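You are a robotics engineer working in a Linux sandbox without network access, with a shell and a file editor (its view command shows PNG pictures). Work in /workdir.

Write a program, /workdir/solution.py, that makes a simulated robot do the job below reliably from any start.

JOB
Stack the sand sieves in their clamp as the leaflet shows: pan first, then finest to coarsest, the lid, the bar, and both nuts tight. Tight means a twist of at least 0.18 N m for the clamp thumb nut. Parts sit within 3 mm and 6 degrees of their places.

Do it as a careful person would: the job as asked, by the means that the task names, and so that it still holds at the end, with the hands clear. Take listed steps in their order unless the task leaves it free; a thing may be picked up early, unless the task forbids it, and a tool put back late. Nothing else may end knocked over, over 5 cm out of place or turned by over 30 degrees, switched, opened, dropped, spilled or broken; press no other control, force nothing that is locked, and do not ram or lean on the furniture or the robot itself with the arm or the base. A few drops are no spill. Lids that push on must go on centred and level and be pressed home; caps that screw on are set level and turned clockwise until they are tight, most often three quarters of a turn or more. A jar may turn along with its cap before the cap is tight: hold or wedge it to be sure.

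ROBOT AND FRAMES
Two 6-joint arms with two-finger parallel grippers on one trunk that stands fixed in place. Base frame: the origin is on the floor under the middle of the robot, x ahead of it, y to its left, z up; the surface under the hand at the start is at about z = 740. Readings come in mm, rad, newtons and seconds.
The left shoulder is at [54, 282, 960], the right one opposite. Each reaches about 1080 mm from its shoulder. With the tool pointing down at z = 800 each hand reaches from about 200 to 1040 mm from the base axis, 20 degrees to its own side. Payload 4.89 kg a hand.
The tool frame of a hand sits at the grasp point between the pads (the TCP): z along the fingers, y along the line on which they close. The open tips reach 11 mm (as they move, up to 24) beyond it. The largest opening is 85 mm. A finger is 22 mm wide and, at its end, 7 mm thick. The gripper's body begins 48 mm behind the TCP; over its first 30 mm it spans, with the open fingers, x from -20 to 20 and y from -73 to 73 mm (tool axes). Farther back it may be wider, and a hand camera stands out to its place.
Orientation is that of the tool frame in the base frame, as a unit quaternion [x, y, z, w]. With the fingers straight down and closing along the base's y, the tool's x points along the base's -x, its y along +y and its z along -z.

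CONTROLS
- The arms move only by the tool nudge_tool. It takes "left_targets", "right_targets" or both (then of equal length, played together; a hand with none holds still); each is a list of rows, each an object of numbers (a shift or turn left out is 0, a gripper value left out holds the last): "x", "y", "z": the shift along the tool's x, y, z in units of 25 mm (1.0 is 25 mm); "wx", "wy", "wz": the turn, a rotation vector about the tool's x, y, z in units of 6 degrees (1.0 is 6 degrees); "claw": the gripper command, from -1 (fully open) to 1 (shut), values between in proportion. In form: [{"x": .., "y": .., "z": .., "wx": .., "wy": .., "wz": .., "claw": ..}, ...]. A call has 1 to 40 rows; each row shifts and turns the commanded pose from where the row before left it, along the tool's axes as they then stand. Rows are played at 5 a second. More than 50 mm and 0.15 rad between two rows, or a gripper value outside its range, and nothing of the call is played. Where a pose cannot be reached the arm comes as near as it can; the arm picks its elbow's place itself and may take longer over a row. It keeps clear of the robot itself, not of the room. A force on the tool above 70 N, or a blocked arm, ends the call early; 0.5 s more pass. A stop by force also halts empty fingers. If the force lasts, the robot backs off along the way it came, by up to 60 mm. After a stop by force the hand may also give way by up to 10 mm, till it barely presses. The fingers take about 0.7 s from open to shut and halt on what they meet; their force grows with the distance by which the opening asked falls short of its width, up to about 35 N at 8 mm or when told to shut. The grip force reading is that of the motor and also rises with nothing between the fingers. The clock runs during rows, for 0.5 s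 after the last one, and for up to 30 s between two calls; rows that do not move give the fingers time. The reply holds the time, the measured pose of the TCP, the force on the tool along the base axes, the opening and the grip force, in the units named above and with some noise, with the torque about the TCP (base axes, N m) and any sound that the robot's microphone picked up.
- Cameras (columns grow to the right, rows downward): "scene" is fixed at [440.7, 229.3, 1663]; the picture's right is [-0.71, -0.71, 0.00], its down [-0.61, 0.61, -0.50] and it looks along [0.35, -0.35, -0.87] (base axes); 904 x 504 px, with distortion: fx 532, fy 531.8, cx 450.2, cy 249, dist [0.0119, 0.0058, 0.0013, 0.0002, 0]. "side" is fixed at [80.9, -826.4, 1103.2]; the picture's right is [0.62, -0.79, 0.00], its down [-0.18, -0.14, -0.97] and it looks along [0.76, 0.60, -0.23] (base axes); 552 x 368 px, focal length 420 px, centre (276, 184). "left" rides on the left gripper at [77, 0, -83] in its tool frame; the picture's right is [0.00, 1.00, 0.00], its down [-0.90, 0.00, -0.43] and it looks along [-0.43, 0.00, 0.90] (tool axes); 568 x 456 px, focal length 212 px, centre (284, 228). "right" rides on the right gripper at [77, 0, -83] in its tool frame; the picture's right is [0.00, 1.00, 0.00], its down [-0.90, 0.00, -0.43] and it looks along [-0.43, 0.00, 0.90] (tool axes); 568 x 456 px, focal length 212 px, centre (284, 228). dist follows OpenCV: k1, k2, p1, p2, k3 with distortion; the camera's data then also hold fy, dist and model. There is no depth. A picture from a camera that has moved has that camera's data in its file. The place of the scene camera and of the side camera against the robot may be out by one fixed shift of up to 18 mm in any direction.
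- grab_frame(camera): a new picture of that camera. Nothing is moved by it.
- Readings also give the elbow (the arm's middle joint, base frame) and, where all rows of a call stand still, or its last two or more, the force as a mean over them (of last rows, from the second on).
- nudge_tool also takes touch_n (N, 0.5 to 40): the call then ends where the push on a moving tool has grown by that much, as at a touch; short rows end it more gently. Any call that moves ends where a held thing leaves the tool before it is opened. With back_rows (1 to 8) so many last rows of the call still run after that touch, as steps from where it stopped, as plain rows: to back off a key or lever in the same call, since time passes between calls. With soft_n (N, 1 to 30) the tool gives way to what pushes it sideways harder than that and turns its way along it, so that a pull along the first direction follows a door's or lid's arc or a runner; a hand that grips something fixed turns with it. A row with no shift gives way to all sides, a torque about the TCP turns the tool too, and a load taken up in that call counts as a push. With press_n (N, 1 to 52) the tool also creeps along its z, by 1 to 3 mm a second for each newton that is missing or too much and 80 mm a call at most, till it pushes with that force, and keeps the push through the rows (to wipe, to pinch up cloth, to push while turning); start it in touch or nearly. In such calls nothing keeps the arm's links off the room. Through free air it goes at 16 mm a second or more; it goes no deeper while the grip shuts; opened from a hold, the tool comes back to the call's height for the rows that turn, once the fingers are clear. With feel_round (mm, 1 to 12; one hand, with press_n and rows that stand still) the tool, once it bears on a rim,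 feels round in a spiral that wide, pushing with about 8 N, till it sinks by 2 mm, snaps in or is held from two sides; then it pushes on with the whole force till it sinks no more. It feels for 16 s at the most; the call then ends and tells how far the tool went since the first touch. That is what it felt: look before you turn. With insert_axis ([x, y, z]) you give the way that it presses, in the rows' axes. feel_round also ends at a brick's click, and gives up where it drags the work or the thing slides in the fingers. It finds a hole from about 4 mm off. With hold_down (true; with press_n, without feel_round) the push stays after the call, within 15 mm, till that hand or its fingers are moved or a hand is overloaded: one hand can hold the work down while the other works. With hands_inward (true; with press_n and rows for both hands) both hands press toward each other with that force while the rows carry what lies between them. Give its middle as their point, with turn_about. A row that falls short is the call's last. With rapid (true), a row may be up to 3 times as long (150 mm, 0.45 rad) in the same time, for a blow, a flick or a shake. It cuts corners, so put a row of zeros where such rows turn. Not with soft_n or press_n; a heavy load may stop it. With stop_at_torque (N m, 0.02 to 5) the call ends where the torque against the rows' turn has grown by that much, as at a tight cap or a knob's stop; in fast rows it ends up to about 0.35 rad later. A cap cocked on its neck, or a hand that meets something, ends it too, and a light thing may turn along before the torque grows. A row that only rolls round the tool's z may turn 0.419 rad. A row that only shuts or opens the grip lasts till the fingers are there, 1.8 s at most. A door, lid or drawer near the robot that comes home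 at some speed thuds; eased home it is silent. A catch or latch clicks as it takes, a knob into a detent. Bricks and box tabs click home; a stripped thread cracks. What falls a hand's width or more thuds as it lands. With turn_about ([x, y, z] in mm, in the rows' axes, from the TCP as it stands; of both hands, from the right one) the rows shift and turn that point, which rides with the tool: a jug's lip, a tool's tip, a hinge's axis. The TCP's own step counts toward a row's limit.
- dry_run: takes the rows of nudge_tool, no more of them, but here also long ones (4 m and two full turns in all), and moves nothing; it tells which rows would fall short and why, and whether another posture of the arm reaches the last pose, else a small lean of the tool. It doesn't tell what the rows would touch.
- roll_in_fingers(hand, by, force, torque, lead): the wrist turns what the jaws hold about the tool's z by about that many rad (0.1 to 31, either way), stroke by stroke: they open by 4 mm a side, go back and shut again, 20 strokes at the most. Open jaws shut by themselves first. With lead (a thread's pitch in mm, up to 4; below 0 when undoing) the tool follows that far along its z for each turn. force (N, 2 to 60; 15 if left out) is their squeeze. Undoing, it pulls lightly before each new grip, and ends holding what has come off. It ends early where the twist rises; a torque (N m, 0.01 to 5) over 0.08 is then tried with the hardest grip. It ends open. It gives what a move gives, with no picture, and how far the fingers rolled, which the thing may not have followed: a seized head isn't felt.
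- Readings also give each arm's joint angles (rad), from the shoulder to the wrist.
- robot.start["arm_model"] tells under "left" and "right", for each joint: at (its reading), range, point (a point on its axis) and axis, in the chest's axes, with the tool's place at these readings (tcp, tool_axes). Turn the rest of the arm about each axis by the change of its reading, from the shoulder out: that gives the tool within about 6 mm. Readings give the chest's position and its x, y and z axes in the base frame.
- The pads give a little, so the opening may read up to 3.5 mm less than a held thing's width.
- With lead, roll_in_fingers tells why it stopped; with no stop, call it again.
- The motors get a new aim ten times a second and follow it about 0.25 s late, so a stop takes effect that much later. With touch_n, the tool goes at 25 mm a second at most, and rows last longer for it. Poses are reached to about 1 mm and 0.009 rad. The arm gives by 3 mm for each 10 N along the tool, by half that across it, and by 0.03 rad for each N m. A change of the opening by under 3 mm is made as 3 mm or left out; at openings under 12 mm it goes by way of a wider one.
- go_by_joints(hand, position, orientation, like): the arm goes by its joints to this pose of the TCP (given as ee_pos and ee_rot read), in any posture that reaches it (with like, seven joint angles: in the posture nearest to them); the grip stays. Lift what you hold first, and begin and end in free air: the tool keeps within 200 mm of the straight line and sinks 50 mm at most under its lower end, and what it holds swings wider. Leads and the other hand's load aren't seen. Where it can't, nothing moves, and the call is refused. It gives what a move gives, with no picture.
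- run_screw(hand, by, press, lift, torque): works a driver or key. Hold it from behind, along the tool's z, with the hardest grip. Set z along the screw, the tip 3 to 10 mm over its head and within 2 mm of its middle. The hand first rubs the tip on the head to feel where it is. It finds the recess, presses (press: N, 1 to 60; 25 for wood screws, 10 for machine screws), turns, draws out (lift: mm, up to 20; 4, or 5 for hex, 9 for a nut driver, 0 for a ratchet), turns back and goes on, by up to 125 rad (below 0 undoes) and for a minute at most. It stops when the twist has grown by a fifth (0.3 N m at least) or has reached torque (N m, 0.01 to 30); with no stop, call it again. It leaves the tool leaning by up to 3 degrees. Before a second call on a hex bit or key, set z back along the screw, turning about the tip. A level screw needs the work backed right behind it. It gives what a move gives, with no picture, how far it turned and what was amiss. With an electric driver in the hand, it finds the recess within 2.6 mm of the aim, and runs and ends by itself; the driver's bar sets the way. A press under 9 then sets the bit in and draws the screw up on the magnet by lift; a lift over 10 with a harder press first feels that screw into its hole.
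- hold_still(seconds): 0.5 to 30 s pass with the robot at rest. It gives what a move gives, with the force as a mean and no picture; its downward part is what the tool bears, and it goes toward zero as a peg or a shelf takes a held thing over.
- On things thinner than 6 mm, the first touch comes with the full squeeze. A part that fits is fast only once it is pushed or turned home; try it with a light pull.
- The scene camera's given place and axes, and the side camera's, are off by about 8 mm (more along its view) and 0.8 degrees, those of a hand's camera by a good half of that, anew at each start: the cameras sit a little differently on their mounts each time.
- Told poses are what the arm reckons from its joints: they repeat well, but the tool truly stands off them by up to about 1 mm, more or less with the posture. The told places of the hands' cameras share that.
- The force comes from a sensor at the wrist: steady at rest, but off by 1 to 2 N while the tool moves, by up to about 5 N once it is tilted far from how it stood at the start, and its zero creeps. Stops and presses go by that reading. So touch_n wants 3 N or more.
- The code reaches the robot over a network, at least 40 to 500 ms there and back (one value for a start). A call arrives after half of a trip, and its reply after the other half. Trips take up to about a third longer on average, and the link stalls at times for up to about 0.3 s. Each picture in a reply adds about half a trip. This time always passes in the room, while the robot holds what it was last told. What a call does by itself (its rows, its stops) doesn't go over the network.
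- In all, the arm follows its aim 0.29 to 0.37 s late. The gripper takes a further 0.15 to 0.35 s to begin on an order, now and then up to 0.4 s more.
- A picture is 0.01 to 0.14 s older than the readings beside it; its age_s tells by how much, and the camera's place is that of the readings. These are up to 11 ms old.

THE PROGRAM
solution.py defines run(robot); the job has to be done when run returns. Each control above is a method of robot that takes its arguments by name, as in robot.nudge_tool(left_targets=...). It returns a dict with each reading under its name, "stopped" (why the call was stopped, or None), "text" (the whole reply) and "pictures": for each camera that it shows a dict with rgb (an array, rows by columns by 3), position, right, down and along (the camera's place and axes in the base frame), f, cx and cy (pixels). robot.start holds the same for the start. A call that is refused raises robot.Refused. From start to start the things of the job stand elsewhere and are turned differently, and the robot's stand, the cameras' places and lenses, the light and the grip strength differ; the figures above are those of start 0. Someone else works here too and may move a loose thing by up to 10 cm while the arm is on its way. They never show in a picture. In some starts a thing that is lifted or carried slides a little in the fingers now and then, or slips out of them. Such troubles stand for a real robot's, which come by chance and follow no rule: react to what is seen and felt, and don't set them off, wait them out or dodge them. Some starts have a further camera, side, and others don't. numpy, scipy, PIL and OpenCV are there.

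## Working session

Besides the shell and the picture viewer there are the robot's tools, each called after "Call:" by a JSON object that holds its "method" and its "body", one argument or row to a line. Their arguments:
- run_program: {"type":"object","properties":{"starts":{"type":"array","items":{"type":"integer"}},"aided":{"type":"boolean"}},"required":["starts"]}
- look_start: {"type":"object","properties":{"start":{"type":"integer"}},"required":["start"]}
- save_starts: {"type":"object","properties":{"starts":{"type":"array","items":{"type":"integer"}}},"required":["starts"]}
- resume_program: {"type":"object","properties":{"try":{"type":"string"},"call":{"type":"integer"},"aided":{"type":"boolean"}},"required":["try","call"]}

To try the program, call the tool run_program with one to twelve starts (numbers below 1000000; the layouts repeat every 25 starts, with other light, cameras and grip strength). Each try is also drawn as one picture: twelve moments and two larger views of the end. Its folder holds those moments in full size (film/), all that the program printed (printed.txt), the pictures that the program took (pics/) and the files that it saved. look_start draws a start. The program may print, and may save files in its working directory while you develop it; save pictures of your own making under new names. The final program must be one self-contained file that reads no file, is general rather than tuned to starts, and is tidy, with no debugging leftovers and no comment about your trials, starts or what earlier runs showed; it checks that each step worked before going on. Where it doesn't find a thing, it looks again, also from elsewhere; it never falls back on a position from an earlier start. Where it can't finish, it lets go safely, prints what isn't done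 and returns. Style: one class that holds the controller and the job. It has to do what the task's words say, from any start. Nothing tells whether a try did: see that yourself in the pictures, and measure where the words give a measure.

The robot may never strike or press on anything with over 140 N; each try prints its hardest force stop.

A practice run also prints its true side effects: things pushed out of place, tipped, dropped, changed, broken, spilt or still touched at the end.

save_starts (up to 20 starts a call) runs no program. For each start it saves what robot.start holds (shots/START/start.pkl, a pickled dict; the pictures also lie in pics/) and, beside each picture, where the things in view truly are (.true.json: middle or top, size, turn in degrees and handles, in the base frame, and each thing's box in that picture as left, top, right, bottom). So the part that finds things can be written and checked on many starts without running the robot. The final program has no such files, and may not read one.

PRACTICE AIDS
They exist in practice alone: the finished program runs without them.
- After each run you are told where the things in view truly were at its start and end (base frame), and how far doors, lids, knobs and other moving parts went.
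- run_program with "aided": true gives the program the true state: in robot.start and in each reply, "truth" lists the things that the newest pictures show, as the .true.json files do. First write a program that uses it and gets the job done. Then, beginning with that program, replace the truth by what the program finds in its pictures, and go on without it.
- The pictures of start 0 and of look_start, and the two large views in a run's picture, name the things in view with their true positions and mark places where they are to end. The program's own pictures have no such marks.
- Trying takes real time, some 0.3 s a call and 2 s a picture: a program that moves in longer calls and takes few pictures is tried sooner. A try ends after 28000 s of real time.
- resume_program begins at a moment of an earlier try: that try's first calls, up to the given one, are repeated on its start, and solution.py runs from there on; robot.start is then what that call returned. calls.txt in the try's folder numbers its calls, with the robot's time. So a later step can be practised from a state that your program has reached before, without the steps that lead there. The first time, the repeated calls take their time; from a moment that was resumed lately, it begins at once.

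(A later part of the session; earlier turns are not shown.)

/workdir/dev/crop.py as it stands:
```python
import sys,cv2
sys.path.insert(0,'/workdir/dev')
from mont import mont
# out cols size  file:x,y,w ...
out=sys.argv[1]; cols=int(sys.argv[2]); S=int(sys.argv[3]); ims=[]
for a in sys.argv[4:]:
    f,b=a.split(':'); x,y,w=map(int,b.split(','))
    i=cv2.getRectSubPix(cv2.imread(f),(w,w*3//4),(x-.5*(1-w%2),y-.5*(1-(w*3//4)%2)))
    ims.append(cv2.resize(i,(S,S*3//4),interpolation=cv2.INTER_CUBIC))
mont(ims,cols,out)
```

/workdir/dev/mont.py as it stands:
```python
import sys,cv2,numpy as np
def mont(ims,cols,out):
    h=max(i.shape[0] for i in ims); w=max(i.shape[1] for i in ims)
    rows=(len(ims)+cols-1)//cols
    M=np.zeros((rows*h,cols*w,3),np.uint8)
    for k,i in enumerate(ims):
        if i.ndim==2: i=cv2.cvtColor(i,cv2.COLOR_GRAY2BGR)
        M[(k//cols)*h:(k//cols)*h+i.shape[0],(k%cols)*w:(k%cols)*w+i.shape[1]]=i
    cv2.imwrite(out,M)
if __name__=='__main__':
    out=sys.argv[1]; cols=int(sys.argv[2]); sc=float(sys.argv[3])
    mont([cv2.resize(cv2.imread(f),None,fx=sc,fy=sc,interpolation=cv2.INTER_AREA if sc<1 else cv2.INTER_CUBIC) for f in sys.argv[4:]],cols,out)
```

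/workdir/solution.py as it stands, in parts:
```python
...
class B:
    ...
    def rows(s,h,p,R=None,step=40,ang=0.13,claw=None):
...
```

Call:
{"method": "run_program", "body": {
  "starts": [0],
  "aided": true
}}

```text
start 0: the program ran to its end; ended at 114 s after 79 calls; force stops 0; side effects: none; picture: runs/005_start0/film.png
truly, at the start (base frame, mm): sieve clamp middle [865.0, -200.0, 841.0], turned -90.0 degrees; catch pan middle [722.0, -262.0, 757.0], turned 5.0 degrees; blue sieve middle [883.0, -27.0, 757.0], turned 89.0 degrees; green sieve middle [898.0, -658.0, 757.0], turned 59.0 degrees; yellow sieve middle [757.0, 136.0, 757.0], turned -60.0 degrees; red sieve middle [985.0, -386.0, 757.0], turned 164.0 degrees; sieve lid middle [719.0, -80.0, 753.0], turned 82.0 degrees; clamp bar middle [977.0, -62.0, 757.0], turned 85.0 degrees; clamp thumb nut middle [915.0, 125.0, 747.0], turned -102.0 degrees; clamp thumb nut middle [884.0, -390.0, 747.0], turned 132.0 degrees
truly, at the end (base frame, mm): sieve clamp middle [865.0, -200.0, 841.0], turned -90.0 degrees; catch pan middle [722.0, -262.0, 757.0], turned 5.0 degrees; blue sieve middle [883.0, -27.0, 757.0], turned 89.0 degrees; green sieve middle [898.0, -658.0, 757.0], turned 59.0 degrees; yellow sieve middle [757.0, 136.0, 757.0], turned -60.0 degrees; red sieve middle [985.0, -386.0, 757.0], turned 164.0 degrees; sieve lid middle [719.0, -80.0, 753.0], turned 82.0 degrees; clamp bar middle [977.0, -62.0, 757.0], turned 85.0 degrees; clamp thumb nut middle [915.0, 125.0, 747.0], turned -102.0 degrees; clamp thumb nut middle [884.0, -390.0, 747.0], turned 132.0 degrees; sieve leaflet middle [1190.0, -197.0, 873.0], turned -95.0 degrees
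's line, as far along as the tool got"]
hold t 89.5 pos [750.0, -499.8, 764.3] F [0.0, -0.1, 1.4] T [0.02, 0.06, 0.0] gap 12.1 0.0 stop None [] 0.6s []
move [ 750 -500  790] t 90.5 pos [749.6, -500.2, 789.6] F [0.5, -0.2, -0.1] T [0.02, 0.07, -0.02] gap 12.1 0.1 stop None [] 0.5s []
grip 0 t 92.0 pos [749.5, -500.2, 789.7] F [0.2, 0.1, -0.1] T [0.0, 0.04, -0.01] gap 0.0 27.0 stop None [] 1.2s []
move [ 750 -500  772] t 93.0 pos [750.6, -499.7, 772.3] F [0.2, 0.0, 0.5] T [0.0, 0.04, 0.02] gap 0.0 26.1 stop None [] 0.5s []
pic 12 right gap 0 0.5s
move [ 750 -500  745] t 95.9 pos [751.0, -499.9, 764.2] F [-0.1, 0.2, 1.2] T [0.0, 0.04, 0.02] gap 0.0 26.4 stop stopped in row 10 (right hand): the force on the tool changed by as much as was asked; the commanded pose now lies on the row's line, as far along as the tool got [] 1.4s ["stopped in row 10 (right hand): the force on the tool changed by as much as was asked; the commanded pose now lies on the row's line, as far along as the tool got"]
hold t 97.0 pos [751.0, -499.9, 764.2] F [-0.1, -0.2, 1.1] T [0.05, 0.04, 0.02] gap 0.0 25.6 stop None [] 0.9s []
push t 98.0 pos [751.0, -499.9, 764.1] F [-1.7, 0.3, 7.0] T [0.05, 0.13, 0.0] gap 0.0 27.0 stop None [] 0.6s []
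zero t 99.1 pos [751.0, -499.9, 764.1] F [-1.5, -0.2, 6.7] T [0.11, 0.15, 0.01] gap 0.0 26.5 stop None [] 0.7s []
zero t 100.3 pos [751.0, -499.9, 764.1] F [-1.4, 0.3, 6.6] T [0.04, 0.15, 0.0] gap 0.0 26.7 stop None [] 0.7s []
zero t 101.4 pos [751.0, -499.9, 764.1] F [-1.7, 0.1, 6.8] T [0.05, 0.11, 0.01] gap 0.0 26.6 stop None [] 0.7s []
zero t 102.6 pos [751.0, -499.9, 764.1] F [-1.6, 0.1, 6.5] T [0.06, 0.13, 0.01] gap 0.0 26.4 stop None [] 1.0s []
move [ 750 -500  790] t 103.5 pos [749.4, -500.0, 786.4] F [-0.1, -0.3, -0.1] T [0.05, 0.01, -0.01] gap 0.0 26.6 stop None [] 0.6s []
grip 85 t 105.7 pos [749.6, -499.7, 786.5] F [0.2, -0.3, -0.2] T [0.05, 0.05, 0.0] gap 85.2 0.1 stop None [] 1.1s []
move [ 750 -400 1000] t 107.7 pos [751.3, -400.2, 1000.7] F [0.1, -0.4, -0.3] T [0.07, 0.02, -0.02] gap 85.2 0.0 stop None [] 1.0s []
move [1000 -200 1030] t 110.3 pos [1000.2, -198.9, 1030.0] F [0.1, 0.6, -0.4] T [-0.1, -0.01, -0.06] gap 85.2 0.1 stop None [] 1.7s []
move [1075 -200  960] t 112.0 pos [1074.5, -200.6, 960.3] F [-0.1, 1.0, -0.2] T [-0.13, -0.02, -0.15] gap 85.2 0.1 stop None [] 1.0s []
pic 13 right leaflet 0.5s
move [1000 -200 1030] t 113.8 pos [1000.2, -200.9, 1028.7] F [0.3, 0.4, -0.1] T [-0.07, 0.04, -0.05] gap 85.2 0.1 stop None [] 0.9s []
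```

```bash
cd /workdir; grep -v '^pic\|stopped in' runs/005_start0/printed.txt | head -56 | tail -48| cut -c1-125; P=runs/005_start0/pics; F=($(ls $P/*png | tail -n +5)); python3 dev/crop.py pics/c.png 2 800 ${F[0]}:284,180,280 ${F[1]}:284,180,280 ${F[2]}:284,180,280 ${F[13]}:284,200,400
```

```text
move [ 750 -500  800] t 28.1 pos [747.4, -500.7, 800.3] F [-0.1, -0.1, 0.0] T [0.01, -0.01, -0.01] gap 27.9 0.0 stop None [] 
move [ 750 -500  800] t 29.1 pos [750.0, -499.8, 800.0] F [0.0, -0.6, 0.0] T [0.07, 0.0, -0.01] gap 27.9 0.1 stop None [] 0.5
[0.003, 1.0, 0.0, -0.001]
move [ 750 -500  800] t 30.0 pos [750.0, -499.9, 800.0] F [0.1, -0.3, 0.1] T [0.03, 0.01, 0.0] gap 27.9 0.2 stop None [] 0.4s
[-0.002, 1.0, 0.0, -0.001]
move [ 750 -500  800] t 31.0 pos [750.6, -500.6, 800.0] F [0.2, -0.7, 0.1] T [0.09, 0.05, 0.0] gap 27.9 0.2 stop None [] 0.7s
[-0.002, 1.0, 0.0, -0.001]
step t 31.9 pos [750.6, -500.5, 800.0] F [0.1, -0.6, 0.3] T [0.08, 0.02, 0.0] gap 27.9 0.0 stop None [] 0.4s []
step t 32.9 pos [750.0, -499.6, 800.0] F [0.2, -0.8, 0.5] T [0.12, 0.03, 0.0] gap 27.9 0.1 stop None [] 0.4s []
step t 33.8 pos [749.3, -500.4, 799.9] F [0.4, -0.6, 0.4] T [0.08, 0.06, 0.01] gap 27.9 0.0 stop None [] 0.5s []
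step t 34.8 pos [749.2, -500.4, 799.9] F [0.1, -0.6, 0.3] T [0.08, 0.01, 0.01] gap 27.9 0.1 stop None [] 0.5s []
step t 35.8 pos [749.2, -500.4, 799.9] F [0.5, -0.4, 0.5] T [0.06, 0.07, 0.02] gap 27.9 0.0 stop None [] 0.4s []
zero t 36.7 pos [749.3, -500.4, 799.9] F [0.5, -0.5, 0.5] T [0.07, 0.07, 0.01] gap 27.9 0.2 stop None [] 0.7s []
[-0.002, 1.0, 0.0, -0.001]
[ 672.  -500.8  882.2] [-0.0031  1.      0.0018] [0.9029 0.002  0.4298] [ 0.4298  0.003  -0.9029]
zero t 37.9 pos [749.2, -500.4, 799.9] F [0.2, -0.8, 0.2] T [0.11, 0.03, 0.02] gap 27.9 0.2 stop None [] 0.5s []
[-0.002, 1.0, 0.0, -0.001]
[ 672.  -500.8  882.2] [-0.0031  1.      0.0018] [0.9029 0.002  0.4298] [ 0.4298  0.003  -0.9029]
zero t 39.1 pos [749.2, -500.4, 799.9] F [0.1, -0.7, 0.8] T [0.1, 0.03, 0.02] gap 27.9 0.2 stop None [] 0.5s []
[-0.002, 1.0, 0.0, -0.001]
[ 672.  -500.8  882.3] [-0.0031  1.      0.0018] [0.9029 0.002  0.4299] [ 0.4299  0.003  -0.9029]
grip 85 t 41.6 pos [749.3, -500.4, 799.2] F [-0.2, -0.1, 0.3] T [0.02, -0.04, 0.01] gap 85.2 0.2 stop None [] 1.1s []
move [ 750 -500  772] t 42.6 pos [749.7, -499.3, 773.2] F [0.2, 0.0, 0.2] T [0.01, 0.02, 0.02] gap 85.2 0.1 stop None [] 0.8s
hold t 49.6 pos [749.7, -499.2, 751.1] F [0.0, -0.2, 0.4] T [-0.01, 0.0, 0.01] gap 85.2 0.9 stop None [] 0.8s []
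move [ 750 -500  790] t 50.6 pos [749.9, -500.8, 789.7] F [-0.1, 0.2, -0.4] T [-0.05, -0.02, 0.0] gap 85.2 0.1 stop None [] 0
grip 45 t 52.5 pos [750.0, -500.6, 789.8] F [0.0, -0.1, -0.3] T [0.0, 0.0, 0.01] gap 45.3 0.0 stop None [] 0.9s []
move [ 750 -500  772] t 53.5 pos [749.3, -499.9, 772.0] F [0.7, -0.3, 0.2] T [0.08, 0.1, -0.01] gap 45.3 0.0 stop None [] 0.5
hold t 58.2 pos [749.4, -500.1, 761.7] F [0.0, -0.2, 0.1] T [0.02, 0.01, 0.01] gap 45.3 0.1 stop None [] 0.5s []
move [ 750 -500  790] t 59.1 pos [750.5, -499.8, 790.4] F [-0.4, -0.2, -0.4] T [0.03, -0.05, -0.01] gap 45.3 0.1 stop None []
grip 36 t 60.9 pos [750.6, -499.7, 790.5] F [-0.3, -0.2, -0.2] T [0.04, -0.04, -0.02] gap 36.0 0.0 stop None [] 1.0s []
move [ 750 -500  772] t 61.9 pos [749.6, -500.1, 771.8] F [0.2, -0.5, 0.3] T [0.07, 0.03, 0.01] gap 36.0 0.0 stop None [] 0.5
hold t 66.1 pos [749.2, -499.5, 763.0] F [0.1, 0.0, 0.9] T [0.01, 0.04, 0.01] gap 36.0 0.1 stop None [] 0.9s []
move [ 750 -500  790] t 67.1 pos [750.2, -500.9, 789.8] F [-0.2, 0.0, -0.3] T [0.02, -0.02, 0.0] gap 36.0 0.1 stop None [] 0.
grip 28 t 68.8 pos [750.4, -500.7, 790.1] F [0.2, -0.3, -0.7] T [0.06, 0.03, 0.0] gap 27.9 0.1 stop None [] 0.8s []
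move [ 750 -500  772] t 69.8 pos [749.7, -499.8, 772.1] F [0.1, -0.1, 0.1] T [0.02, 0.03, 0.01] gap 27.9 0.1 stop None [] 0.5
hold t 73.8 pos [750.0, -499.9, 764.0] F [0.4, 0.1, 0.4] T [-0.01, 0.07, 0.01] gap 27.9 0.0 stop None [] 0.9s []
move [ 750 -500  790] t 74.8 pos [750.1, -500.1, 789.4] F [0.0, 0.0, -0.1] T [0.0, 0.01, 0.0] gap 27.9 0.1 stop None [] 0.5s 
grip 20 t 76.5 pos [749.7, -499.6, 789.4] F [0.2, 0.0, 0.0] T [0.02, 0.02, 0.0] gap 20.1 0.0 stop None [] 0.8s []
move [ 750 -500  772] t 77.5 pos [750.6, -500.0, 772.2] F [-0.3, -0.4, 0.6] T [0.07, -0.04, 0.0] gap 20.1 0.0 stop None [] 0.
hold t 81.8 pos [750.6, -500.1, 764.2] F [0.2, -0.1, 0.9] T [0.03, 0.03, 0.0] gap 20.1 0.0 stop None [] 0.6s []
move [ 750 -500  790] t 82.7 pos [749.4, -500.9, 789.3] F [0.6, -0.4, 0.1] T [0.07, 0.12, 0.0] gap 20.1 0.1 stop None [] 0.5s
grip 12 t 84.7 pos [749.6, -500.4, 790.1] F [0.6, -0.5, 0.2] T [0.08, 0.09, -0.01] gap 12.1 0.0 stop None [] 0.9s []
move [ 750 -500  772] t 85.6 pos [749.9, -499.8, 772.1] F [0.4, 0.1, 0.8] T [0.0, 0.07, 0.01] gap 12.1 0.1 stop None [] 0.8s 
hold t 89.5 pos [750.0, -499.8, 764.3] F [0.0, -0.1, 1.4] T [0.02, 0.06, 0.0] gap 12.1 0.0 stop None [] 0.6s []
move [ 750 -500  790] t 90.5 pos [749.6, -500.2, 789.6] F [0.5, -0.2, -0.1] T [0.02, 0.07, -0.02] gap 12.1 0.1 stop None [] 0
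grip 0 t 92.0 pos [749.5, -500.2, 789.7] F [0.2, 0.1, -0.1] T [0.0, 0.04, -0.01] gap 0.0 27.0 stop None [] 1.2s []
move [ 750 -500  772] t 93.0 pos [750.6, -499.7, 772.3] F [0.2, 0.0, 0.5] T [0.0, 0.04, 0.02] gap 0.0 26.1 stop None [] 0.5s 
hold t 97.0 pos [751.0, -499.9, 764.2] F [-0.1, -0.2, 1.1] T [0.05, 0.04, 0.02] gap 0.0 25.6 stop None [] 0.9s []
```

View /workdir/pics/c.png

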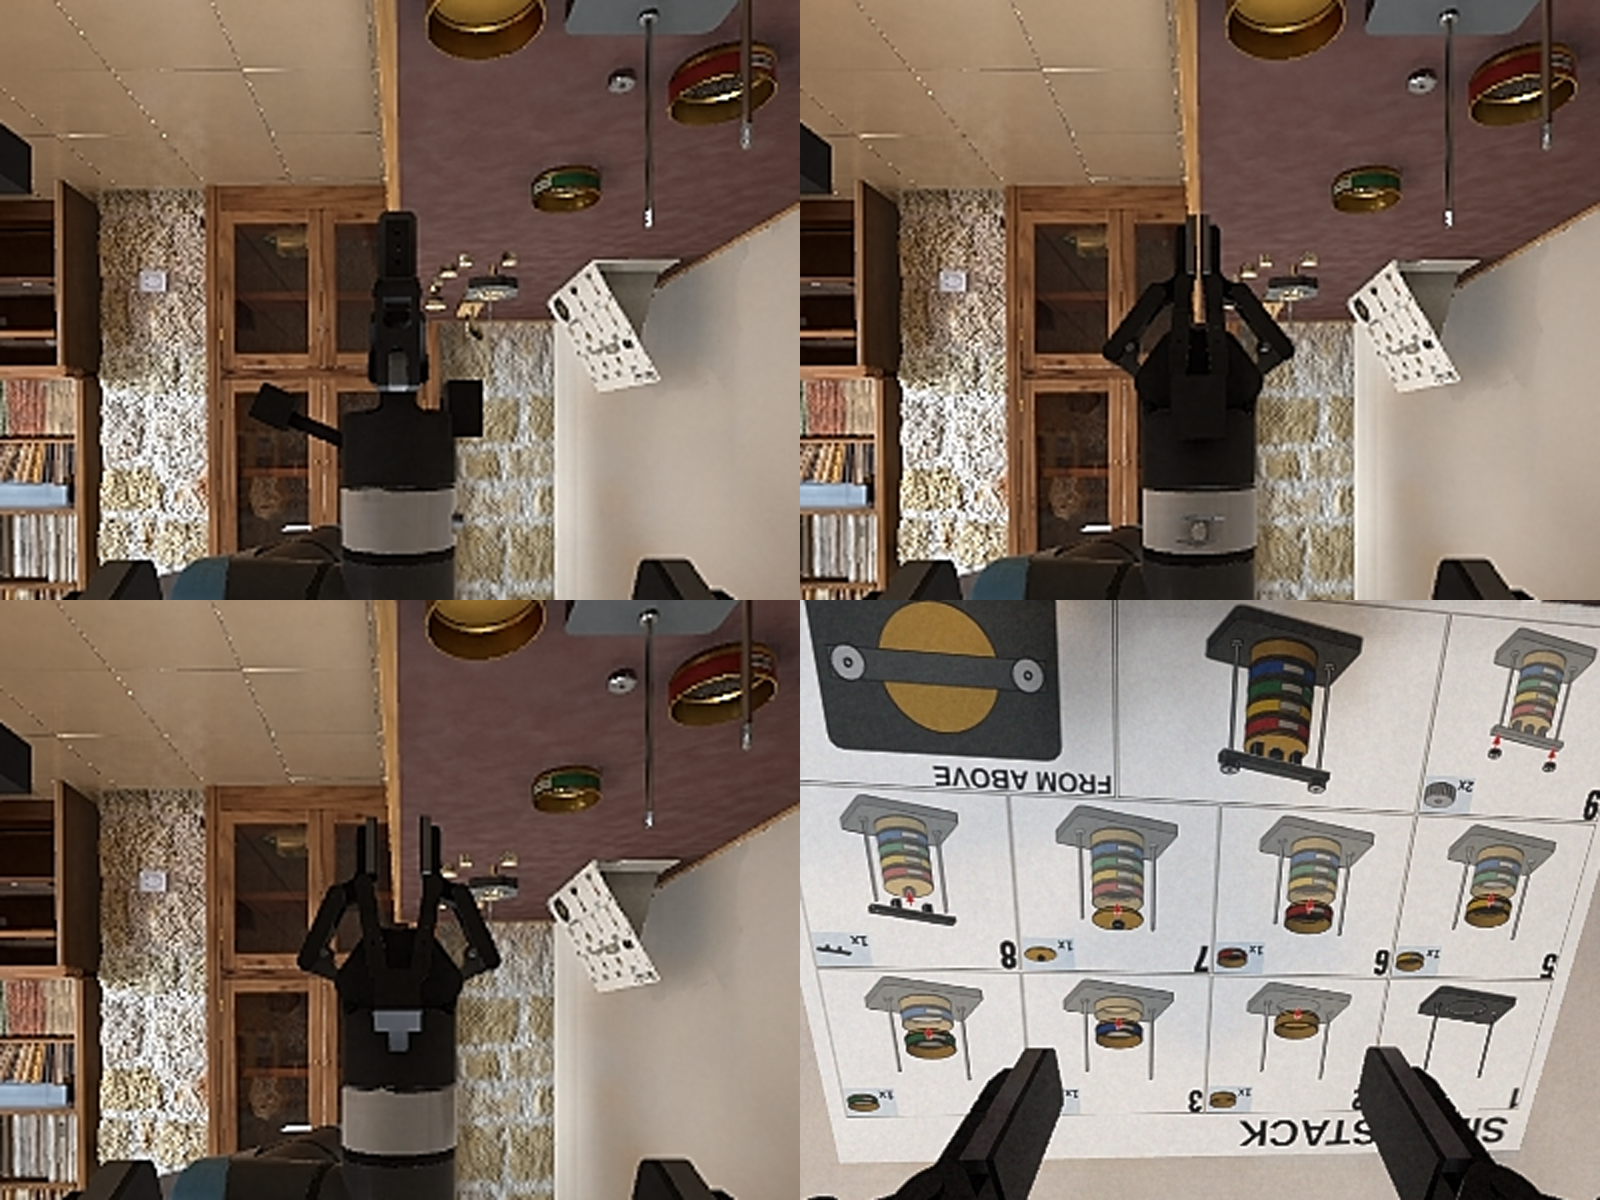

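```bash
cd /workdir; cat > dev/base1.py <<'E'
import numpy as np, pickle, time, os
from scipy.spatial.transform import Rotation as Rot
def turn(v): return Rot.from_rotvec(v).as_matrix()
def rotvec(R): return Rot.from_matrix(R).as_rotvec()
def Rz(a): return turn([0,0,np.radians(a)])
def Ry(a): return turn([0,np.radians(a),0])
def Rx(a): return turn([np.radians(a),0,0])
DOWN=np.diag([-1.,1,-1]); UP=np.array([0,0,1.])
def tool(yaw=0,lean=0,side=0):
    return Rz(yaw)@Ry(-lean)@Rx(side)@DOWN
def hd(a): return np.array([np.cos(np.radians(a)),np.sin(np.radians(a)),0])
def V(*a): return np.array(a,float)
class B:
    def __init__(s,robot):
        s.r=robot; s.last=robot.start; s.n=0; s.dt=0
        if 'left_ee_pos' not in s.last: s.call('hold_still',seconds=0.5)
        s.cmd={h:s.pose(h) for h in('left','right')}
    def pose(s,h):
        return np.array(s.last[h+'_ee_pos'],float),Rot.from_quat(s.last[h+'_ee_rot']).as_matrix()
    def call(s,name,**k):
        r=getattr(s.r,name)(**k)
        if 'left_ee_pos' in r: s.last=r
        return r
    def show(s,h,tag=''):
        r=s.last
        ex=[l[:260] for l in r['text'].split('\n') if not l.startswith(('left_','right_','chest','t:','right joints','left joints'))]
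        ex=[l[:18]+' TOUCH' if 'changed by as much' in l else l for l in ex]
        print('%.0f'%r['t'],tag,'p',r[h+'_ee_pos'],'F',r[h+'_ft_force'],'T',r[h+'_ft_torque'],'g',r[h+'_finger_gap'],r[h+'_grip_force'],*ex)
    def path(s,h,poses,claw=None,tag='',**k):
        p0,R0=s.cmd[h]; rows=[]
        for p,R in poses:
            d=R0.T@(p-p0)/25; w=np.degrees(rotvec(R0.T@R))/6
            row=dict(zip(('x','y','z','wx','wy','wz'),map(float,[*d,*w])))
            if claw is not None: row['claw']=claw
            rows.append(row); p0,R0=p,R
        for i in range(0,len(rows),40):
            r=s.call('nudge_tool',**{h+'_targets':rows[i:i+40]},**k)
            if r['stopped']: break
        s.cmd[h]=(p0,R0)
        if r['stopped'] or 'press_n' in k or 'soft_n' in k or 'out of reach' in r['text']: s.cmd[h]=s.pose(h)
        if tag is not None: s.show(h,tag)
        return r
    def move(s,h,p,R=None,step=40,ang=0.13,quiet=False,**k):
        p0,R0=s.cmd[h]
        if R is None: R=R0
        p=np.array(p,float); w=rotvec(R0.T@R)
        n=int(max(1,np.ceil(np.linalg.norm(p-p0)/step),np.ceil(np.linalg.norm(w)/ang)))
        return s.path(h,[(p0+(p-p0)*i/n,R0@turn(w*i/n)) for i in range(1,n+1)],tag=None if quiet else 'mv %s'%np.round(p,1),**k)
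    def sync(s,h): s.cmd[h]=s.pose(h)
    def grip(s,h,gap):
        r=s.call('nudge_tool',**{h+'_targets':[{'claw':float(np.clip(1-2*gap/85,-1,1))},{},{}]}); s.show(h,'grip %s'%gap); return r
    def still(s,h,t=0.6):
        s.call('hold_still',seconds=t); s.show(h,'still')
    def pic(s,cam,tag='',show=None):
        r=s.call('grab_frame',camera=cam)
        d=dict(r['pictures'][cam]); d['tag']=tag; d['cam']=cam
        d['read']={k:v for k,v in s.last.items() if k.startswith(('left_','right_'))}
        d['truth']=r.get('truth')
        pickle.dump(d,open('p%03d.pkl'%s.n,'wb')); s.n+=1
        print('   pic',s.n-1,cam,tag,[(t['name'],t['centre'],t['yaw'],t['tilt'],t['foot_top_z']) for t in r.get('truth',[]) if show and any(k in t['name'] for k in show)])
        return r
E
cat dev/base1.py > solution.py; cat >> solution.py <<'E'
def ring(b,h,name,c,a0,dst,a1,z,side=1,high=1010):
    R0=tool(a0-90*side); R1=tool(a1-90*side)
    g=V(*c,780)+48.5*hd(a0); d=V(*dst,z+40)+48.5*hd(a1)
    b.move(h,[g[0],g[1],max(850,b.cmd[h][0][2])],R0,claw=0.4,quiet=True)
    b.move(h,g+50*UP,R0,quiet=True); b.pic(h,'pre'); b.still(h)
    b.move(h,g,step=10,touch_n=4)
    b.grip(h,0); b.pic(h,'gripped',[name])
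    b.move(h,g+60*UP,step=20,quiet=True); b.still(h); b.pic(h,'lifted',[name])
    b.move(h,[g[0],g[1],high],quiet=True); b.move(h,[d[0],d[1],high],R1,quiet=True)
    b.move(h,d+20*UP); b.pic(h,'hover',[name])
    b.move(h,d-10*UP,step=1,touch_n=4); b.pic(h,'down',[name])
    b.grip(h,16); b.move(h,[d[0],d[1],d[2]+40],quiet=True); b.pic(h,'after',[name,'sieve clamp'])
    b.move(h,[d[0],d[1],high],quiet=True)
def run(robot):
    b=B(robot); h='right'
    C=(865,-200)
    ring(b,h,'pan',(722,-262),150,C,180,750)
    b.move(h,[700,-400,1010],tool())
    ring(b,'left','blue',(883,-27),130,(800,20),130,740,high=850)
    b.move('left',[650,300,1000],tool())
    b.move(h,[750,0,1010],tool(90))
    ring(b,h,'blue',(800,20),200,C,180,778)
E
```

```text
(no output)
```

Call:
{"method": "run_program", "body": {
  "starts": [0],
  "aided": true
}}

```text
start 0: the program ran to its end; ended at 98 s after 63 calls; force stops 0; side effects: none; picture: runs/006_start0/film.png
truly, at the start (base frame, mm): sieve clamp middle [865.0, -200.0, 841.0], turned -90.0 degrees; catch pan middle [722.0, -262.0, 757.0], turned 5.0 degrees; blue sieve middle [883.0, -27.0, 757.0], turned 89.0 degrees; green sieve middle [898.0, -658.0, 757.0], turned 59.0 degrees; yellow sieve middle [757.0, 136.0, 757.0], turned -60.0 degrees; red sieve middle [985.0, -386.0, 757.0], turned 164.0 degrees; sieve lid middle [719.0, -80.0, 753.0], turned 82.0 degrees; clamp bar middle [977.0, -62.0, 757.0], turned 85.0 degrees; clamp thumb nut middle [915.0, 125.0, 747.0], turned -102.0 degrees; clamp thumb nut middle [884.0, -390.0, 747.0], turned 132.0 degrees
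truly, at the end (base frame, mm): sieve clamp middle [865.0, -200.0, 841.0], turned -90.0 degrees; catch pan middle [865.0, -200.0, 769.0], turned 35.0 degrees; blue sieve middle [820.0, -31.0, 757.0], turned 91.0 degrees; green sieve middle [898.0, -658.0, 757.0], turned 59.0 degrees; yellow sieve middle [757.0, 136.0, 757.0], turned -60.0 degrees; red sieve middle [985.0, -386.0, 757.0], turned 164.0 degrees; sieve lid middle [719.0, -80.0, 753.0], turned 82.0 degrees; clamp bar middle [977.0, -62.0, 757.0], turned 85.0 degrees; clamp thumb nut middle [915.0, 125.0, 747.0], turned -102.0 degrees; clamp thumb nut middle [884.0, -390.0, 747.0], turned 132.0 degrees; sieve leaflet middle [1190.0, -197.0, 873.0], turned -95.0 degrees
F [0.5, 0.3, 0.1] T [-0.02, 0.07, 0.01] g 25.7 0.0
41 mv [851.8  10.2 780. ] p [851.3, 10.7, 780.1] F [0.5, 0.2, 0.2] T [-0.02, 0.06, 0.01] g 25.7 0.0
43 grip 0 p [851.2, 10.7, 779.9] F [0.1, -0.1, 0.0] T [0.0, 0.0, 0.0] g 4.3 32.3
   pic 7 left gripped [('blue sieve', [883.0, -26.0, 757.0], 88.0, 0, [740.0, 774.0])]
46 still p [851.1, 10.9, 839.9] F [-0.2, 0.3, -1.3] T [0.03, 0.01, -0.01] g 4.3 31.5
   pic 8 left lifted [('blue sieve', [882.0, -26.0, 817.0], 88.0, 0, [799.0, 834.0])]
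51 mv [768.8  57.2 800. ] p [768.0, 57.7, 801.1] F [0.1, 0.0, -1.1] T [0.05, 0.03, 0.0] g 4.3 31.6
   pic 9 left hover [('blue sieve', [799.0, 21.0, 777.0], 88.0, 0, [760.0, 795.0])]
57 mv [768.8  57.2 770. ] p [768.0, 58.0, 780.0] F [0.5, -0.3, -0.2] T [0.01, 0.06, 0.03] g 4.3 32.0 stopped in row 24  TOUCH
   pic 10 left down [('blue sieve', [799.0, 21.0, 757.0], 88.0, 0, [740.0, 774.0])]
58 grip 16 p [768.1, 58.1, 780.1] F [0.3, -0.3, 0.0] T [0.05, 0.04, 0.01] g 16.1 0.0
   pic 11 left after [('sieve clamp', [865.0, -200.0, 841.0], -90.0, 0, [740.0, 942.0]), ('blue sieve', [799.0, 21.0, 757.0], 88.0, 0, [740.0, 774.0])]
63 mv [ 650.  300. 1000.] p [651.4, 300.4, 999.7] F [0.2, -0.2, -0.4] T [0.05, 0.02, -0.01] g 16.1 0.1
67 mv [ 750.    0. 1010.] p [749.1, 1.1, 1009.4] F [0.2, -0.4, 0.0] T [0.08, 0.02, 0.01] g 16.1 0.0
   pic 12 right pre []
71 still p [754.0, 4.4, 829.6] F [0.0, 0.0, -0.2] T [0.0, 0.02, 0.01] g 26.0 0.1
74 mv [754.4   3.4 780. ] p [753.6, 4.3, 779.4] F [0.0, -1.1, 0.3] T [0.14, 0.02, 0.01] g 26.0 0.0
76 grip 0 p [753.6, 4.3, 779.4] F [-0.3, -0.7, 0.2] T [0.09, -0.04, 0.01] g 0.0 28.5
   pic 13 right gripped [('blue sieve', [820.0, -31.0, 757.0], 91.0, 0, [740.0, 774.0])]
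79 still p [753.6, 4.2, 839.2] F [-0.4, -0.7, -0.6] T [0.11, -0.04, -0.01] g 0.0 28.2
   pic 14 right lifted [('blue sieve', [820.0, -31.0, 757.0], 91.0, 0, [740.0, 774.0])]
86 mv [ 816.5 -200.   838. ] p [816.3, -198.8, 838.6] F [0.3, -0.2, 0.6] T [0.04, 0.04, 0.0] g 0.0 29.0
   pic 15 right hover [('blue sieve', [820.0, -31.0, 757.0], 91.0, 0, [740.0, 774.0])]
93 mv [ 816.5 -200.   808. ] p [816.8, -198.8, 810.0] F [-0.5, -0.3, 3.5] T [0.02, 0.09, 0.02] g 0.0 25.0
   pic 16 right down [('blue sieve', [820.0, -31.0, 757.0], 91.0, 0, [740.0, 774.0])]
95 grip 16 p [816.8, -199.1, 808.0] F [-0.1, 0.2, 0.7] T [-0.04, -0.01, 0.01] g 16.1 0.0
   pic 17 right after [('sieve clamp', [865.0, -200.0, 841.0], -90.0, 0, [740.0, 942.0]), ('blue sieve', [820.0, -31.0, 757.0], 91.0, 0, [740.0, 774.0])]
```

```bash
cd /workdir; head -16 runs/006_start0/printed.txt | cut -c1-190; cat > dev/pk.py <<'E'
import sys,cv2,pickle
sys.path.insert(0,'/workdir/dev')
from mont import mont
run=sys.argv[1]; cols=int(sys.argv[2]); ims=[]
for a in sys.argv[3:]:
    d=pickle.load(open('/workdir/runs/%s/p%03d.pkl'%(run,int(a.split(':')[0])),'rb'))
    i=d['rgb'][:,:,::-1].copy()
    if ':' in a:
        x,y,w=map(int,a.split(':')[1].split(',')); i=cv2.resize(cv2.getRectSubPix(i,(w,int(w*.8)),(x,y)),(568,456),interpolation=cv2.INTER_CUBIC)
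    cv2.putText(i,a+' '+str(d['tag']),(4,16),0,.55,(0,255,0),1); ims.append(i)
mont(ims,cols,'/workdir/pics/m.png')
E
python3 dev/pk.py 006_start0 3 0 2 3 5 12 8; python3 -c "
import pickle
for i in (11,12): print([t['centre'] for t in pickle.load(open('runs/006_start0/p%03d.pkl'%i,'rb'))['truth'] if 'blue' in t['name']])"
```

```text
   pic 0 right pre []
6 still p [679.7, -237.9, 829.7] F [0.3, -0.3, 0.2] T [0.05, 0.04, 0.0] g 25.7 0.0
9 mv [ 680.  -237.8  780. ] p [680.1, -237.7, 779.9] F [0.3, -0.4, 0.4] T [0.06, 0.05, 0.01] g 25.7 0.0
11 grip 0 p [680.0, -237.7, 779.8] F [0.2, -0.3, 0.1] T [0.05, 0.06, 0.02] g 3.1 30.5
   pic 1 right gripped [('catch pan', [722.0, -261.0, 757.0], 5.0, 0, [740.0, 774.0])]
14 still p [679.8, -237.9, 839.6] F [0.1, -0.6, -1.5] T [0.11, 0.07, 0.0] g 3.1 30.5
   pic 2 right lifted [('catch pan', [722.0, -261.0, 816.0], 5.0, 0, [799.0, 834.0])]
19 mv [ 816.5 -200.   810. ] p [816.6, -199.7, 809.7] F [-0.4, -0.3, -1.6] T [0.05, 0.02, 0.01] g 3.1 30.2
   pic 3 right hover [('catch pan', [865.0, -199.0, 786.0], 35.0, 1, [769.0, 804.0])]
24 mv [ 816.5 -200.   780. ] p [816.4, -200.2, 792.1] F [0.2, -0.7, 0.1] T [0.1, 0.05, -0.01] g 3.1 30.6 stopped in row 21  TOUCH
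   pic 4 right down [('catch pan', [865.0, -200.0, 769.0], 35.0, 0, [752.0, 786.0])]
26 grip 16 p [816.4, -200.1, 792.2] F [0.2, -0.2, 0.0] T [0.03, 0.02, 0.0] g 16.1 0.1
   pic 5 right after [('sieve clamp', [865.0, -200.0, 841.0], -90.0, 0, [740.0, 942.0]), ('catch pan', [865.0, -200.0, 769.0], 35.0, 0, [752.0, 786.0])]
32 mv [ 700. -400. 1010.] p [701.0, -399.4, 1010.2] F [0.5, -0.3, -0.1] T [0.03, 0.07, -0.01] g 16.1 0.1
   pic 6 left pre []
38 still p [851.2, 10.8, 830.0] F [0.5, 0.3, 0.1] T [-0.02, 0.07, 0.01] g 25.7 0.0
[[799.0, 21.0, 757.0]]
[[820.0, -31.0, 757.0]]
```

View /workdir/pics/m.png

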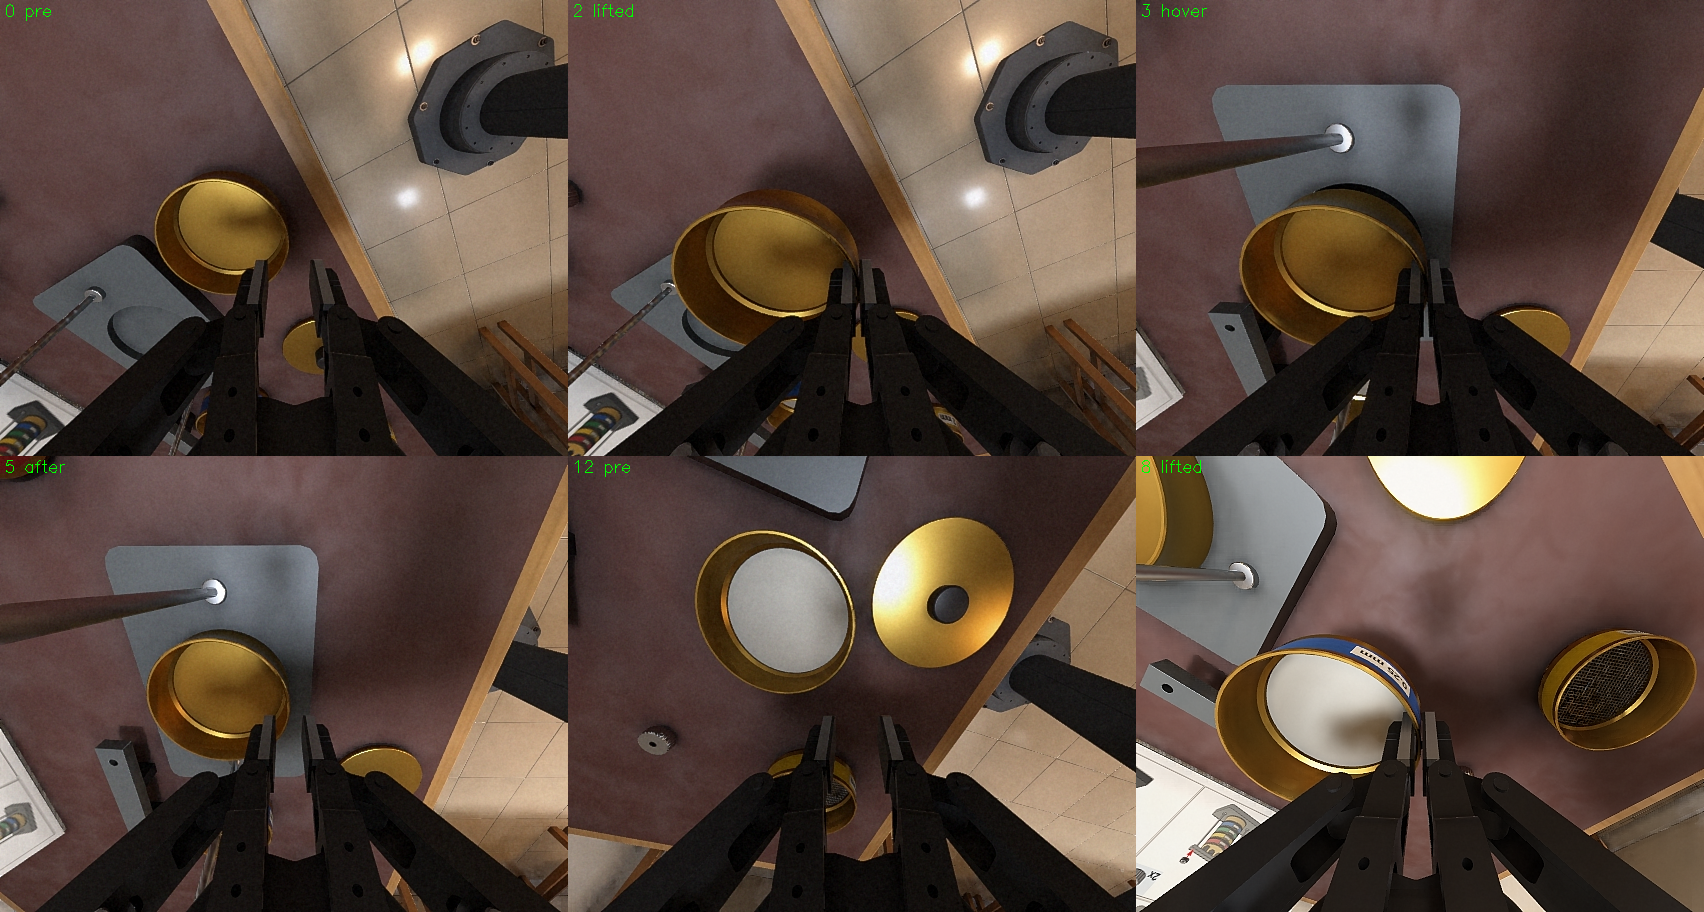

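```bash
cd /workdir; cat >> dev/base1.py <<'E'
import builtins
def print(*a):
    with open('log.txt','a') as f: builtins.print(*a,file=f)
def where(b,cam,name,near=None):
    T=[t for t in b.pic(cam,'find '+name)['truth'] if name in t['name']]
    if near is not None: T.sort(key=lambda t:np.hypot(t['centre'][0]-near[0],t['centre'][1]-near[1]))
    return V(*T[0]['centre'][:2],0),T[0]['yaw']
E
cat dev/base1.py > solution.py; cat >> solution.py <<'E'
def ring(b,h,name,c,a0,dst,a1,z,side=1,high=1010,rad=48.5,gz=40,op=26,rel=16,off=(0,0,0)):
    R0=tool(a0-90*side); R1=tool(a1-90*side)
    d=V(*dst,z+gz)+rad*hd(a1)+off
    g=V(*c,740+gz)+rad*hd(a0)
    b.move(h,[g[0],g[1],max(850,b.cmd[h][0][2])],R0,claw=1-2*op/85,quiet=True)
    b.move(h,g+50*UP,R0,quiet=True)
    c,_=where(b,h,name,c); g=c+(740+gz)*UP+rad*hd(a0)
    b.move(h,g+50*UP,R0,quiet=True)
    b.move(h,g,step=10,touch_n=4)
    b.grip(h,0)
    b.move(h,g+60*UP,step=20,quiet=True); b.still(h); b.pic(h,'lifted',[name])
    b.move(h,[g[0],g[1],high],quiet=True); b.move(h,[d[0],d[1],high],R1,quiet=True)
    b.move(h,d+15*UP); b.pic(h,'hover',[name])
    b.move(h,d-10*UP,step=1,touch_n=4); b.pic(h,'down',[name])
    b.grip(h,rel); b.move(h,[d[0],d[1],d[2]+40],quiet=True); b.pic(h,'after',[name,'sieve clamp'])
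    b.move(h,[d[0],d[1],high],quiet=True)
def run(robot):
    b=B(robot); h='right'
    C=(865,-200)
    ring(b,h,'pan',(722,-262),150,C,180,752)
    b.move(h,[700,-400,1010],tool())
    ring(b,h,'blue',(883,-27),200,C,180,780)
    ring(b,h,'green',(898,-658),170,C,180,808,off=(0,2,0))
    b.move(h,[700,-400,1010],tool())
    ring(b,'left','yellow',(757,136),130,(830,0),130,740,high=850)
    b.move('left',[650,300,1000],tool())
    ring(b,h,'yellow',(830,0),200,C,180,836,off=(-2,0,0))
    ring(b,h,'red',(985,-386),180,(780,-450),180,740,high=850)
    ring(b,h,'red',(780,-450),180,C,180,864)
    ring(b,h,'lid',(719,-80),90,C,90,892,rad=0,gz=39,op=45,rel=40,high=1000)
    b.move(h,[700,-400,1010],tool())
    L='left'
    c,y=where(b,'scene','bar'); print(c,y)
    R=tool(y+180,30); g=c+760*UP+hd(y)*0; g=g+6*UP-R[:,2]*17
    b.move(L,g+80*UP+V(-0,0,0),R,claw=-0.1); b.pic(L,'pre',['bar'])
    b.move(L,g,step=10,touch_n=4); b.grip(L,0)
    b.move(L,g+60*UP); b.still(L); b.pic(L,'lifted',['bar'])
    d=g+V(740,-80,0)-c
    b.move(L,d+60*UP); b.move(L,d+10*UP); b.move(L,d-5*UP,step=1,touch_n=4); b.grip(L,45); b.move(L,d+80*UP); b.pic(L,'after',['bar'])
    ring(b,L,'nut',(915,125),90,(820,0),90,740,rad=0,gz=26,op=45,rel=40,high=850)
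    b.move('left',[650,300,1000],tool())
E
```

```text
(no output)
```

Call:
{"method": "run_program", "body": {
  "starts": [0],
  "aided": true
}}

```text
start 0: the program ran to its end; ended at 294 s after 190 calls; force stops 0; side effects: none; picture: runs/007_start0/film.png
truly, at the start (base frame, mm): sieve clamp middle [865.0, -200.0, 841.0], turned -90.0 degrees; catch pan middle [722.0, -262.0, 757.0], turned 5.0 degrees; blue sieve middle [883.0, -27.0, 757.0], turned 89.0 degrees; green sieve middle [898.0, -658.0, 757.0], turned 59.0 degrees; yellow sieve middle [757.0, 136.0, 757.0], turned -60.0 degrees; red sieve middle [985.0, -386.0, 757.0], turned 164.0 degrees; sieve lid middle [719.0, -80.0, 753.0], turned 82.0 degrees; clamp bar middle [977.0, -62.0, 757.0], turned 85.0 degrees; clamp thumb nut middle [915.0, 125.0, 747.0], turned -102.0 degrees; clamp thumb nut middle [884.0, -390.0, 747.0], turned 132.0 degrees
truly, at the end (base frame, mm): sieve clamp middle [865.0, -200.0, 841.0], turned -90.0 degrees; catch pan middle [864.0, -200.0, 769.0], turned 35.0 degrees; blue sieve middle [919.0, -50.0, 757.0], turned 86.0 degrees; green sieve middle [862.0, -199.0, 800.0], turned 73.0 degrees; yellow sieve middle [863.0, -204.0, 831.0], turned -81.0 degrees; red sieve middle [871.0, -201.0, 857.0], turned 165.0 degrees; sieve lid middle [875.0, -200.0, 884.0], turned 87.0 degrees; clamp bar middle [982.0, -63.0, 757.0], turned 84.0 degrees; clamp thumb nut middle [980.0, 173.0, 747.0], turned -51.0 degrees; clamp thumb nut middle [884.0, -390.0, 747.0], turned 132.0 degrees
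```

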